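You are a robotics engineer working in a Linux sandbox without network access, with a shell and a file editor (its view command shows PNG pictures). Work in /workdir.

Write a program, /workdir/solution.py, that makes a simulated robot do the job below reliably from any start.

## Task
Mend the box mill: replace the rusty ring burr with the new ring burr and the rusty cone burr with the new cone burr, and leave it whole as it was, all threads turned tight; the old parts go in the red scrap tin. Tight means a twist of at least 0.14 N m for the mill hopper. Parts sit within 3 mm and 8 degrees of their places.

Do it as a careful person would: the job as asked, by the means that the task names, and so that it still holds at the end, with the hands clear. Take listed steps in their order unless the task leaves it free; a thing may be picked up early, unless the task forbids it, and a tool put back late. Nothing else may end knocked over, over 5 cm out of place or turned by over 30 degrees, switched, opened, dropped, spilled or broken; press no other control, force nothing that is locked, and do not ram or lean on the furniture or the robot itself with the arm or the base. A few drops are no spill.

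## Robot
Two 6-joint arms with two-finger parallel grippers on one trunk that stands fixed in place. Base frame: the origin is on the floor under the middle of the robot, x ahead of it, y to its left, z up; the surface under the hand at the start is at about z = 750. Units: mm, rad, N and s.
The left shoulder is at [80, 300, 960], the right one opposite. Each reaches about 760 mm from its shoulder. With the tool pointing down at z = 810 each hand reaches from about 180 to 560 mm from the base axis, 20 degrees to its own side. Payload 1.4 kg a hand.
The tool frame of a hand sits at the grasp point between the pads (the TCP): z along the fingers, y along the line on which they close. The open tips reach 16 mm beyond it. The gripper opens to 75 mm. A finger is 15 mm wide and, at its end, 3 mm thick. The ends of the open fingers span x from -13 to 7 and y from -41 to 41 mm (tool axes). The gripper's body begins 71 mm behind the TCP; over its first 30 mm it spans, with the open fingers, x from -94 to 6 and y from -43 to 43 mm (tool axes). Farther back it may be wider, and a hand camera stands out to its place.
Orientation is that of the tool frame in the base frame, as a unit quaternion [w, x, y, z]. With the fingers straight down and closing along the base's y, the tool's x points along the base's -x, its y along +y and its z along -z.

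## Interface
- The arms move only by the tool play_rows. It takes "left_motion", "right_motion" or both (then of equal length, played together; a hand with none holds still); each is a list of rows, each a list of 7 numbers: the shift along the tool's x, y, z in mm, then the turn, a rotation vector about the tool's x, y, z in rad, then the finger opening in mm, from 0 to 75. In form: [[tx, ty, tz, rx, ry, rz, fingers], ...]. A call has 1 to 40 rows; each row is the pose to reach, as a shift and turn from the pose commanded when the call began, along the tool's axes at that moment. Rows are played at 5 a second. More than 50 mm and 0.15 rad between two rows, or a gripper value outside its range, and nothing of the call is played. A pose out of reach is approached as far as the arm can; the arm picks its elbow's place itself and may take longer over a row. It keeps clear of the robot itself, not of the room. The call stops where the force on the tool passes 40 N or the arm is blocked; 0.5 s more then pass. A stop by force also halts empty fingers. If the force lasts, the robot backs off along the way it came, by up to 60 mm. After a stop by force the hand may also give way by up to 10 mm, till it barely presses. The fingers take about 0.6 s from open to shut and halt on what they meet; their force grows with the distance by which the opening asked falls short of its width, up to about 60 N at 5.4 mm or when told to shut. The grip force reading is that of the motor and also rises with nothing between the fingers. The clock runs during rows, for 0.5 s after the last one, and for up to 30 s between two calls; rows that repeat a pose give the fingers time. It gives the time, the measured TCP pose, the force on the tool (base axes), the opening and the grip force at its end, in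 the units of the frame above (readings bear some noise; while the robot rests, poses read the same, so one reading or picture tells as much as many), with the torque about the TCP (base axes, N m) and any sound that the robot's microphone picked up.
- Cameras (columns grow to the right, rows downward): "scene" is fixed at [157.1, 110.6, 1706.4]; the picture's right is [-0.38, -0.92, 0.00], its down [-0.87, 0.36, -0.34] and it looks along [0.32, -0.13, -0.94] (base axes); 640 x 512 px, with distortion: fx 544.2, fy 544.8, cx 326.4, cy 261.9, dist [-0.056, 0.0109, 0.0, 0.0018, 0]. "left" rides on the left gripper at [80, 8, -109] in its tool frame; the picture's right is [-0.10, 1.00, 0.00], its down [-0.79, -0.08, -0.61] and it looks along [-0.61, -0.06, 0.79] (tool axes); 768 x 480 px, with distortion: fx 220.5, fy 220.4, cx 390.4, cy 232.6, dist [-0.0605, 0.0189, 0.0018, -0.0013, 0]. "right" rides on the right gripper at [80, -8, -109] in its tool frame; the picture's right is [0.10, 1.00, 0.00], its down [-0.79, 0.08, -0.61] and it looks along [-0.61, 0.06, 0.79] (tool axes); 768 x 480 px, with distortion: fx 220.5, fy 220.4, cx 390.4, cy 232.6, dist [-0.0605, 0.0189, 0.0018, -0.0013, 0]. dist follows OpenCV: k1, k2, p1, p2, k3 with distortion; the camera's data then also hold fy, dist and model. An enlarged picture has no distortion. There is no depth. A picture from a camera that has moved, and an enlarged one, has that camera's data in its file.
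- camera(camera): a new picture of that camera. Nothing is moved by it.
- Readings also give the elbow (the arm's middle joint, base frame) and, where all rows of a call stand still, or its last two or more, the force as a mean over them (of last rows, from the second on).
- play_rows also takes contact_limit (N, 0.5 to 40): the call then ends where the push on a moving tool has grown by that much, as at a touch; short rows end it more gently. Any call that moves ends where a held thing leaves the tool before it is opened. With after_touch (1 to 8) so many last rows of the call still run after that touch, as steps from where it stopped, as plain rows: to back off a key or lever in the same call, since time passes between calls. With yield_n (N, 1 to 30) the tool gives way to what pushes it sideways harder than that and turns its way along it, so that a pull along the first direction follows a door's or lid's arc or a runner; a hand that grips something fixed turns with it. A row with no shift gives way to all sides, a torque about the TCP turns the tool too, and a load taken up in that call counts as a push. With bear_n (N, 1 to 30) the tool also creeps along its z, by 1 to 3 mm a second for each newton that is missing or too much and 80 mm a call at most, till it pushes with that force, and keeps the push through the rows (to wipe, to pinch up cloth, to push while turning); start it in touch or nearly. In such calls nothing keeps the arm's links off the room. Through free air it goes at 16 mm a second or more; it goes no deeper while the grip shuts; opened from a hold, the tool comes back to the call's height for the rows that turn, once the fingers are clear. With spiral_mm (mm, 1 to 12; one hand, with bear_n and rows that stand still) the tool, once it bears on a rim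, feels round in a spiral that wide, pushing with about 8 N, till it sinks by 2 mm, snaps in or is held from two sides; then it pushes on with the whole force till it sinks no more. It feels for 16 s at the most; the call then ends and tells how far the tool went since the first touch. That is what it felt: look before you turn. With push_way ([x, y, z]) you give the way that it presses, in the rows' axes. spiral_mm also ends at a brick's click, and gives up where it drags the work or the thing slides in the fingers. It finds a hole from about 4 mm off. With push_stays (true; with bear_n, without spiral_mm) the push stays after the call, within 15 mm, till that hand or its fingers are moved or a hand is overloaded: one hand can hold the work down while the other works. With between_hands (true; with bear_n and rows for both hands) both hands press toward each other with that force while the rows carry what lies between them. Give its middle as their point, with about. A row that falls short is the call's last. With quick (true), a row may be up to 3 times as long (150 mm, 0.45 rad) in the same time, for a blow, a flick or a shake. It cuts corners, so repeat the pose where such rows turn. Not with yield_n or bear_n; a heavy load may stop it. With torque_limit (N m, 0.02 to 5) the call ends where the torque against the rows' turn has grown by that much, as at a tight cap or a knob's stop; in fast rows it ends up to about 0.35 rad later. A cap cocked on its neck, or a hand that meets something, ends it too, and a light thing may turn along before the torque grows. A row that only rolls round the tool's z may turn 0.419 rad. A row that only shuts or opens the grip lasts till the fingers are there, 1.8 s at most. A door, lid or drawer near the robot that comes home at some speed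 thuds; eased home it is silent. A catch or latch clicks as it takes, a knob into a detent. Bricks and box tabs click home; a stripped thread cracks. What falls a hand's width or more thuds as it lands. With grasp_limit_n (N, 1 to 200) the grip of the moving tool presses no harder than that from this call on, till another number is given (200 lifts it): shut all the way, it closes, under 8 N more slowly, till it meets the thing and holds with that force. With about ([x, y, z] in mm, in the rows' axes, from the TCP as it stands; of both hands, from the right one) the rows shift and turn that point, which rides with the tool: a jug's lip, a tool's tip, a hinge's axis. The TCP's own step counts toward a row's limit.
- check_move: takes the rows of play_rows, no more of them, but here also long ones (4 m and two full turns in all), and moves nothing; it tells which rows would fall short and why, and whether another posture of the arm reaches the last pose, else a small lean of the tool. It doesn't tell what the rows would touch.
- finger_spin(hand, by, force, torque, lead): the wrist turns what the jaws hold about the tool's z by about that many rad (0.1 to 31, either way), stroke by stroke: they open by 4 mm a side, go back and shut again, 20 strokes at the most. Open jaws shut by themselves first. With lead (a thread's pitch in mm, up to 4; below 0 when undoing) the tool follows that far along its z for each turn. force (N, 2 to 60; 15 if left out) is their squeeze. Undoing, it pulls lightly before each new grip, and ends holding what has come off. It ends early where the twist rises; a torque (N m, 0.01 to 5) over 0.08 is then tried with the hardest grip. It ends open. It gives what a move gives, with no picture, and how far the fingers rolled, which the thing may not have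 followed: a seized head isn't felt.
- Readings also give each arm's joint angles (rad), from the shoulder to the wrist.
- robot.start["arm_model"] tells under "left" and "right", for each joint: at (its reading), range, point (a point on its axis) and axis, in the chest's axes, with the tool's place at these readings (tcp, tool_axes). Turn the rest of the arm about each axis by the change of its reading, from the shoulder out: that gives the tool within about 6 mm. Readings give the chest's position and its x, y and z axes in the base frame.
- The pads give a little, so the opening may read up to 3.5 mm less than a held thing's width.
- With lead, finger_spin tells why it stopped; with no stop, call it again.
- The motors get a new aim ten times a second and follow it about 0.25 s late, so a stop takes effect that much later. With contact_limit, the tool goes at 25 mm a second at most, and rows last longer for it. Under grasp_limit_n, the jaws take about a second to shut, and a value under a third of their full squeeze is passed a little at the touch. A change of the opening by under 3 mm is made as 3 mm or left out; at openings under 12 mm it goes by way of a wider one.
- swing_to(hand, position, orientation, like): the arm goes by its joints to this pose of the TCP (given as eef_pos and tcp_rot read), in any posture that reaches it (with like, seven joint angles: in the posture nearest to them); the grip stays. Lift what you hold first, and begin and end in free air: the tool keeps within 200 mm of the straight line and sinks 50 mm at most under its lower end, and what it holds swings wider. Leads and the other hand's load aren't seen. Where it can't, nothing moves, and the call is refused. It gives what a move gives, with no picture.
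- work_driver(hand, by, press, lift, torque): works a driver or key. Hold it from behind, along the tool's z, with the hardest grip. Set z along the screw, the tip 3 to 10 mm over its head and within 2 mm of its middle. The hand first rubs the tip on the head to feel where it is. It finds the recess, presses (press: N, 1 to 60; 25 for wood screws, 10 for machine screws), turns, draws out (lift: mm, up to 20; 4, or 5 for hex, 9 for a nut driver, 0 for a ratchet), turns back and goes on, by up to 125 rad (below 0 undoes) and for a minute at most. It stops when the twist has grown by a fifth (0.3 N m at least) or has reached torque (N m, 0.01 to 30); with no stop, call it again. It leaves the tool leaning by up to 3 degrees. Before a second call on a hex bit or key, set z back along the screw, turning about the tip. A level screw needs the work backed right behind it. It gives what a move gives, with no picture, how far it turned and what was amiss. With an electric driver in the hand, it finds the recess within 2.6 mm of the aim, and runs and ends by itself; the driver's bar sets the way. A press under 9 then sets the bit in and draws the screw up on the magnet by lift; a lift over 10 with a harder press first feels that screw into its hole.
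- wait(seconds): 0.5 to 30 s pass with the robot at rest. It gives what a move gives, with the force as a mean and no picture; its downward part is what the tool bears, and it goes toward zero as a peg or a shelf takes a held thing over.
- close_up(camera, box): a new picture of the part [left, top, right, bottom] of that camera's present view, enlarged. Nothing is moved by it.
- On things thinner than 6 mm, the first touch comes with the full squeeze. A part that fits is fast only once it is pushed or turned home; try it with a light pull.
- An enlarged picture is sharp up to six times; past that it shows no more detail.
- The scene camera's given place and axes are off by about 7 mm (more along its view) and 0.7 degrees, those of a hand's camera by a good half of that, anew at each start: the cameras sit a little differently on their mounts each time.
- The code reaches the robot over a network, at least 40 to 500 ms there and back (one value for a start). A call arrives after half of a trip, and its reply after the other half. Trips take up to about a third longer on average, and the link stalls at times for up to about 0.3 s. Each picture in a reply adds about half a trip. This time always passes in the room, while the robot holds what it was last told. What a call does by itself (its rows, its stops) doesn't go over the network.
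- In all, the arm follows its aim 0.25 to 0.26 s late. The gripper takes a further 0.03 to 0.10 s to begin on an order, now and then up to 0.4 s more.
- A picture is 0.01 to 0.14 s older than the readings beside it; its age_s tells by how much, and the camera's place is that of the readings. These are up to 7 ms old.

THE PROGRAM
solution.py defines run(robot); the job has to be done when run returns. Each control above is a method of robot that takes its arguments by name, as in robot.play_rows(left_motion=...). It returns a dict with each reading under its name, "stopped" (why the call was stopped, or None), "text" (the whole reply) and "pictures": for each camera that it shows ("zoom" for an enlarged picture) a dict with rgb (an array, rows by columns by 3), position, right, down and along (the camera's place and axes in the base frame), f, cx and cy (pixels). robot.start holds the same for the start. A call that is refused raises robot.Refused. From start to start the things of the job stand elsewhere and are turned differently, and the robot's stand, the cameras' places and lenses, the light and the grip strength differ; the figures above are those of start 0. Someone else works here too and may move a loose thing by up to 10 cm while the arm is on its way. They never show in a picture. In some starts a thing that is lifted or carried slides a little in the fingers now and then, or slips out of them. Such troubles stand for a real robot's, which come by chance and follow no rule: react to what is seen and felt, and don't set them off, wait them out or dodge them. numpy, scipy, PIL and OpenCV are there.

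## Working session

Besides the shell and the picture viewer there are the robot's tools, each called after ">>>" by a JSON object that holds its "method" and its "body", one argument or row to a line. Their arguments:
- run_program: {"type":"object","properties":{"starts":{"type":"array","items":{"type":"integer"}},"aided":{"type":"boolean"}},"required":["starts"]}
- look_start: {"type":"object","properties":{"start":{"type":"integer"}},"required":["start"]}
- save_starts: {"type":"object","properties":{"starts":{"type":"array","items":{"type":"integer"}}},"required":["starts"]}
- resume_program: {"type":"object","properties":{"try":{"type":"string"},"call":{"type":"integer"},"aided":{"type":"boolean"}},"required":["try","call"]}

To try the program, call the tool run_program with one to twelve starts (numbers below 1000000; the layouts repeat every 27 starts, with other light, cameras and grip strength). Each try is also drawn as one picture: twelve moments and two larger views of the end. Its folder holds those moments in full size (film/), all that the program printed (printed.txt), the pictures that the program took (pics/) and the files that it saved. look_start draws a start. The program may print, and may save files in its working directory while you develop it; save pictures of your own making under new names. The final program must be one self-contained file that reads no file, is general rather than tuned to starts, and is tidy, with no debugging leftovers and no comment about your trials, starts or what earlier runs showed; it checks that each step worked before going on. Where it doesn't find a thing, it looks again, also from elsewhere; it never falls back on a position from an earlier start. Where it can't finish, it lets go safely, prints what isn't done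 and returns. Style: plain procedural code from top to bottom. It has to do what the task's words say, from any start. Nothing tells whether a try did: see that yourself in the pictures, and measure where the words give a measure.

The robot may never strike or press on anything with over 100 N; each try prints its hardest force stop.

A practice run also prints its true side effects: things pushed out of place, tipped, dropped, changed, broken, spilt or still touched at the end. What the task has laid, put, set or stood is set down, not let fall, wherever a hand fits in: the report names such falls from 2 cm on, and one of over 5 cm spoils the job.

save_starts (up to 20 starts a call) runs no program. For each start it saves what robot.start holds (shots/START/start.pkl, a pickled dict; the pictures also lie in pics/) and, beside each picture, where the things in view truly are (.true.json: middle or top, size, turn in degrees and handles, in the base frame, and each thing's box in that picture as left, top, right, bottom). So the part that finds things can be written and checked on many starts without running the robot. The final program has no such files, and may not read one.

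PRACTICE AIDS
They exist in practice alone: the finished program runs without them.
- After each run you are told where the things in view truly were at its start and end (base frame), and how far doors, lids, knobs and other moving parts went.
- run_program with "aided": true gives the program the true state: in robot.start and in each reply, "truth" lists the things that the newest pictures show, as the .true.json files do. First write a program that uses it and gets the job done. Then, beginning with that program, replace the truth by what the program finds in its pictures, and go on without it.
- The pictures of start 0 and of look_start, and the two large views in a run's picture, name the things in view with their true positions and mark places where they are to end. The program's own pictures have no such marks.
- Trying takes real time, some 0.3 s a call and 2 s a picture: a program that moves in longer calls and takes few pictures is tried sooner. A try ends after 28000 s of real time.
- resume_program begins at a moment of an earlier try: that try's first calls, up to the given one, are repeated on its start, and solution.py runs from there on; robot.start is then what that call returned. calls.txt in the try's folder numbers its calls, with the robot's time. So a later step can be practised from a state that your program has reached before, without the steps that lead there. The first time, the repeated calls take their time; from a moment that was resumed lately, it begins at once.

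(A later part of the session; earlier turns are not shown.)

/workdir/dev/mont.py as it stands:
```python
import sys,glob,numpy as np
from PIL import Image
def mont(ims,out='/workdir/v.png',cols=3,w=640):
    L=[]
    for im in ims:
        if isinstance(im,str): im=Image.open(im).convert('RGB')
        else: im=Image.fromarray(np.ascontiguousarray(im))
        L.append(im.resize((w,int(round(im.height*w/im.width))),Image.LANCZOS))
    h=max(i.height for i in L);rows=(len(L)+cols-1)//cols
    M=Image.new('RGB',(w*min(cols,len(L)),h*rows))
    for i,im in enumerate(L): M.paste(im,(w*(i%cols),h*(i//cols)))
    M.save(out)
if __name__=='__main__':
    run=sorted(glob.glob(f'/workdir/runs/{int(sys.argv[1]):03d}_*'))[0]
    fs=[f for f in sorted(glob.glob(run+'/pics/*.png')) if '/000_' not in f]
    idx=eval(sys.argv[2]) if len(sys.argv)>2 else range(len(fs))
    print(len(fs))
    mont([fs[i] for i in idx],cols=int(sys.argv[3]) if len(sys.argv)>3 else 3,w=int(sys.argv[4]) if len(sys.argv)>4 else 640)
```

View /workdir/v.png

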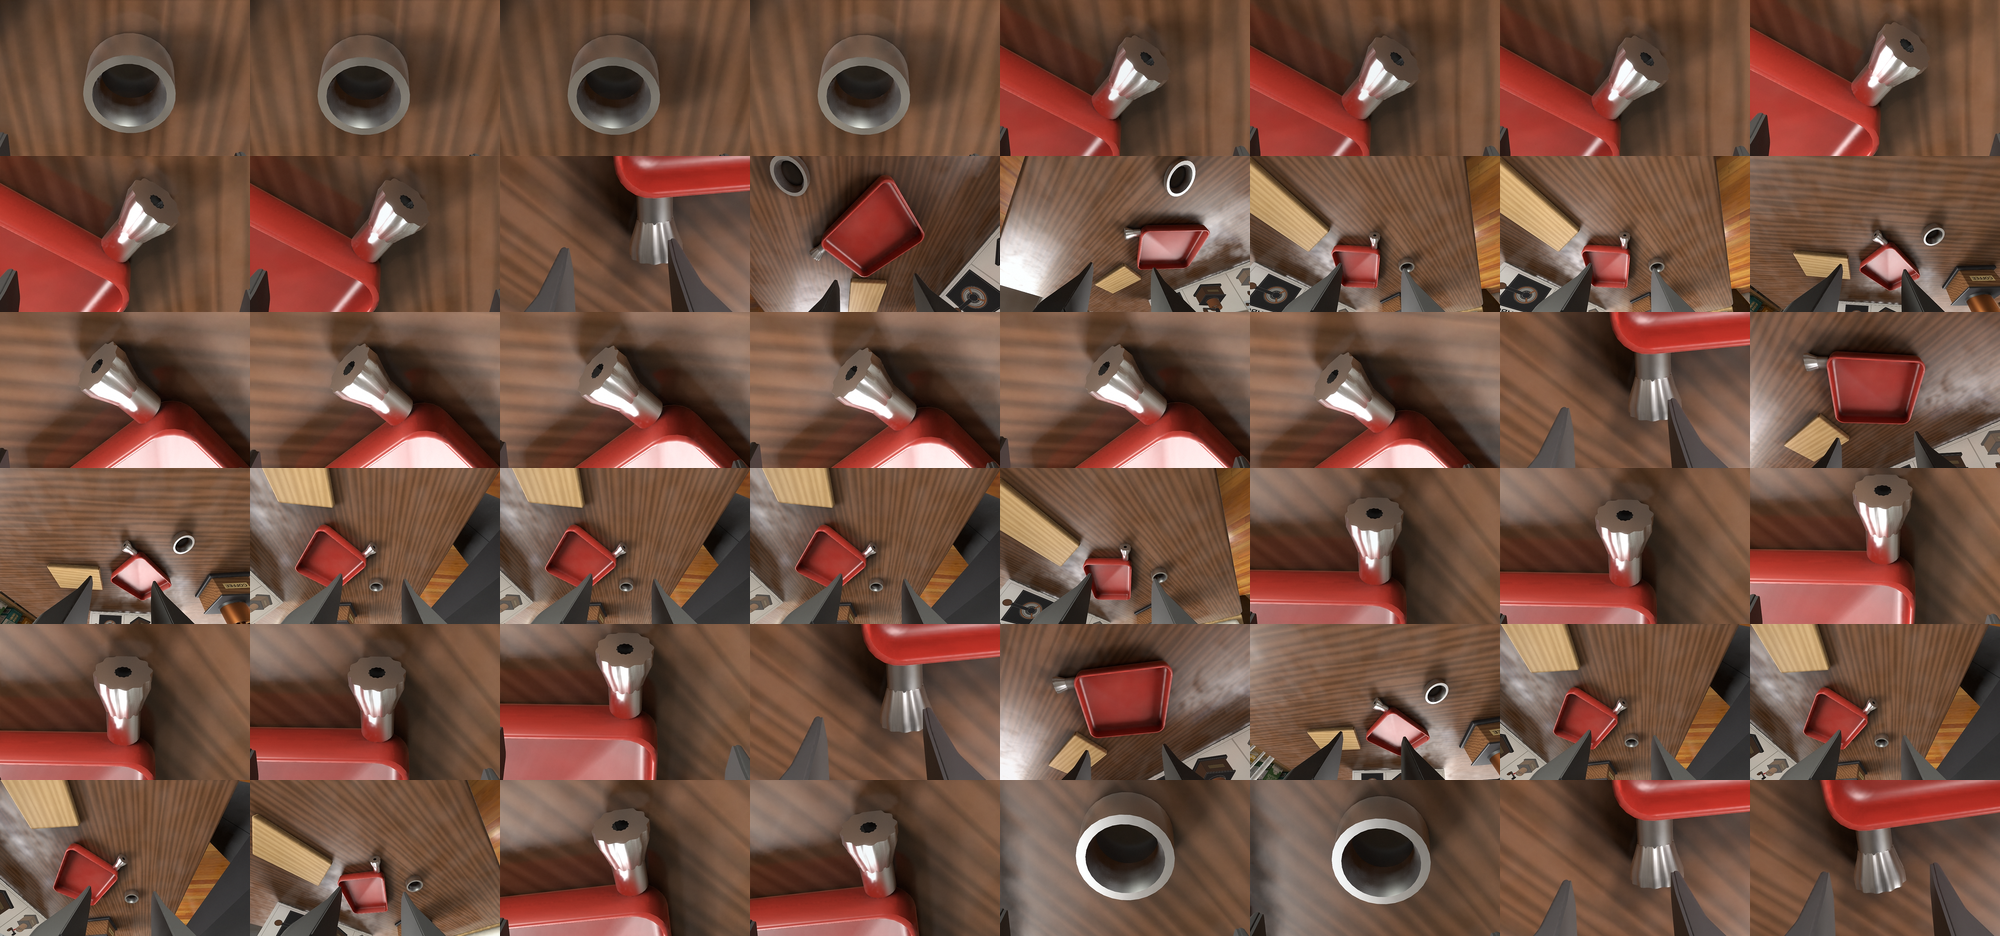

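```bash
cd /workdir; md5sum solution.py runs/048_start251/solution.py; grep -nE "dbg|open\(|pickle|truth" solution.py; python3 -c "
import sys;sys.path.insert(0,'dev')
from mont import mont
from PIL import Image
import numpy as np
mont([np.array(Image.open('runs/048_start%d/film.png'%k).convert('RGB'))[600:1000,70:570] for k in [197]+list(range(232,241))+[247,251]],cols=4,w=500)
"
```

```text
19874cdafb252721951b366eafb3d891  solution.py
19874cdafb252721951b366eafb3d891  runs/048_start251/solution.py
```

View /workdir/v.png

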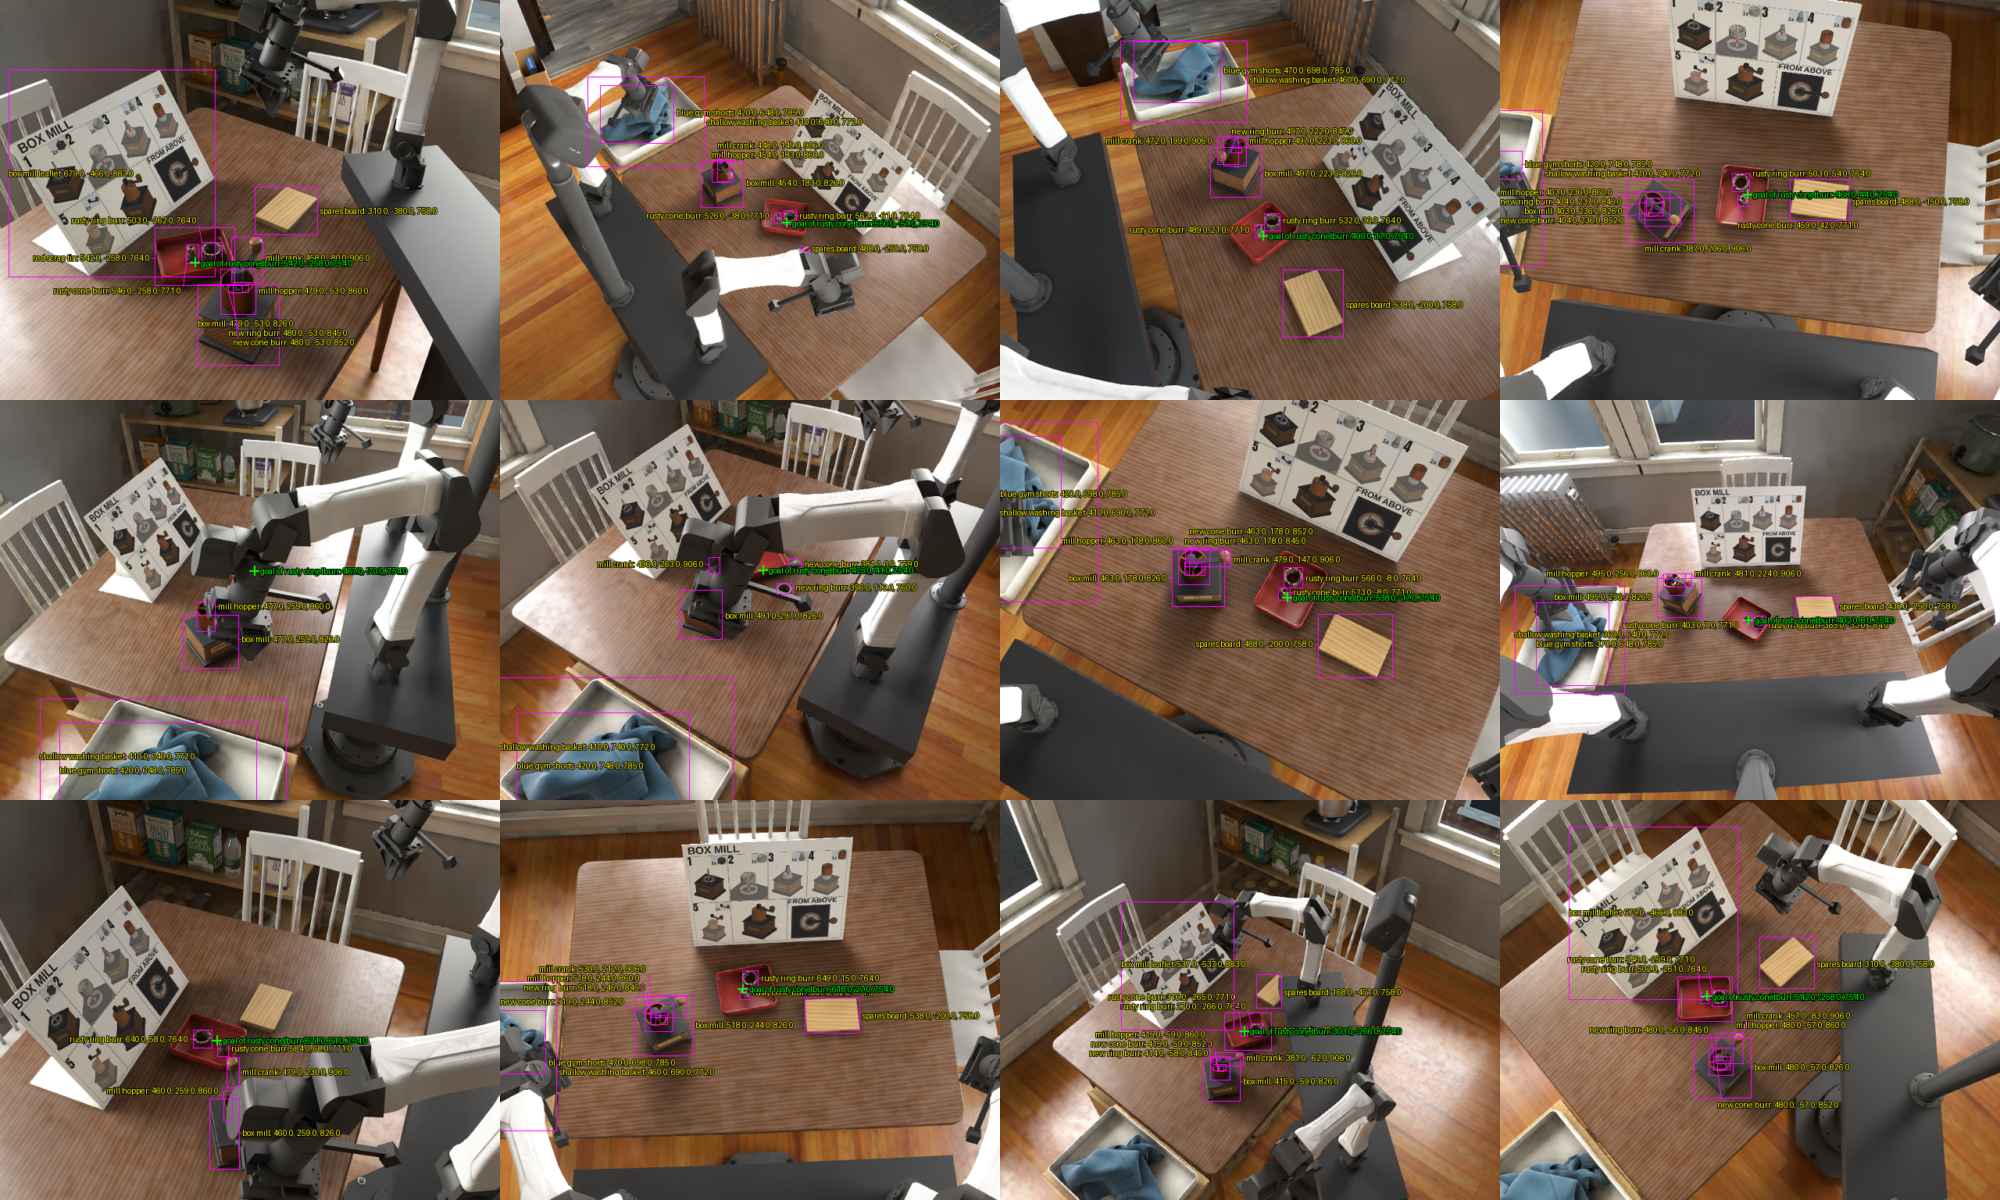

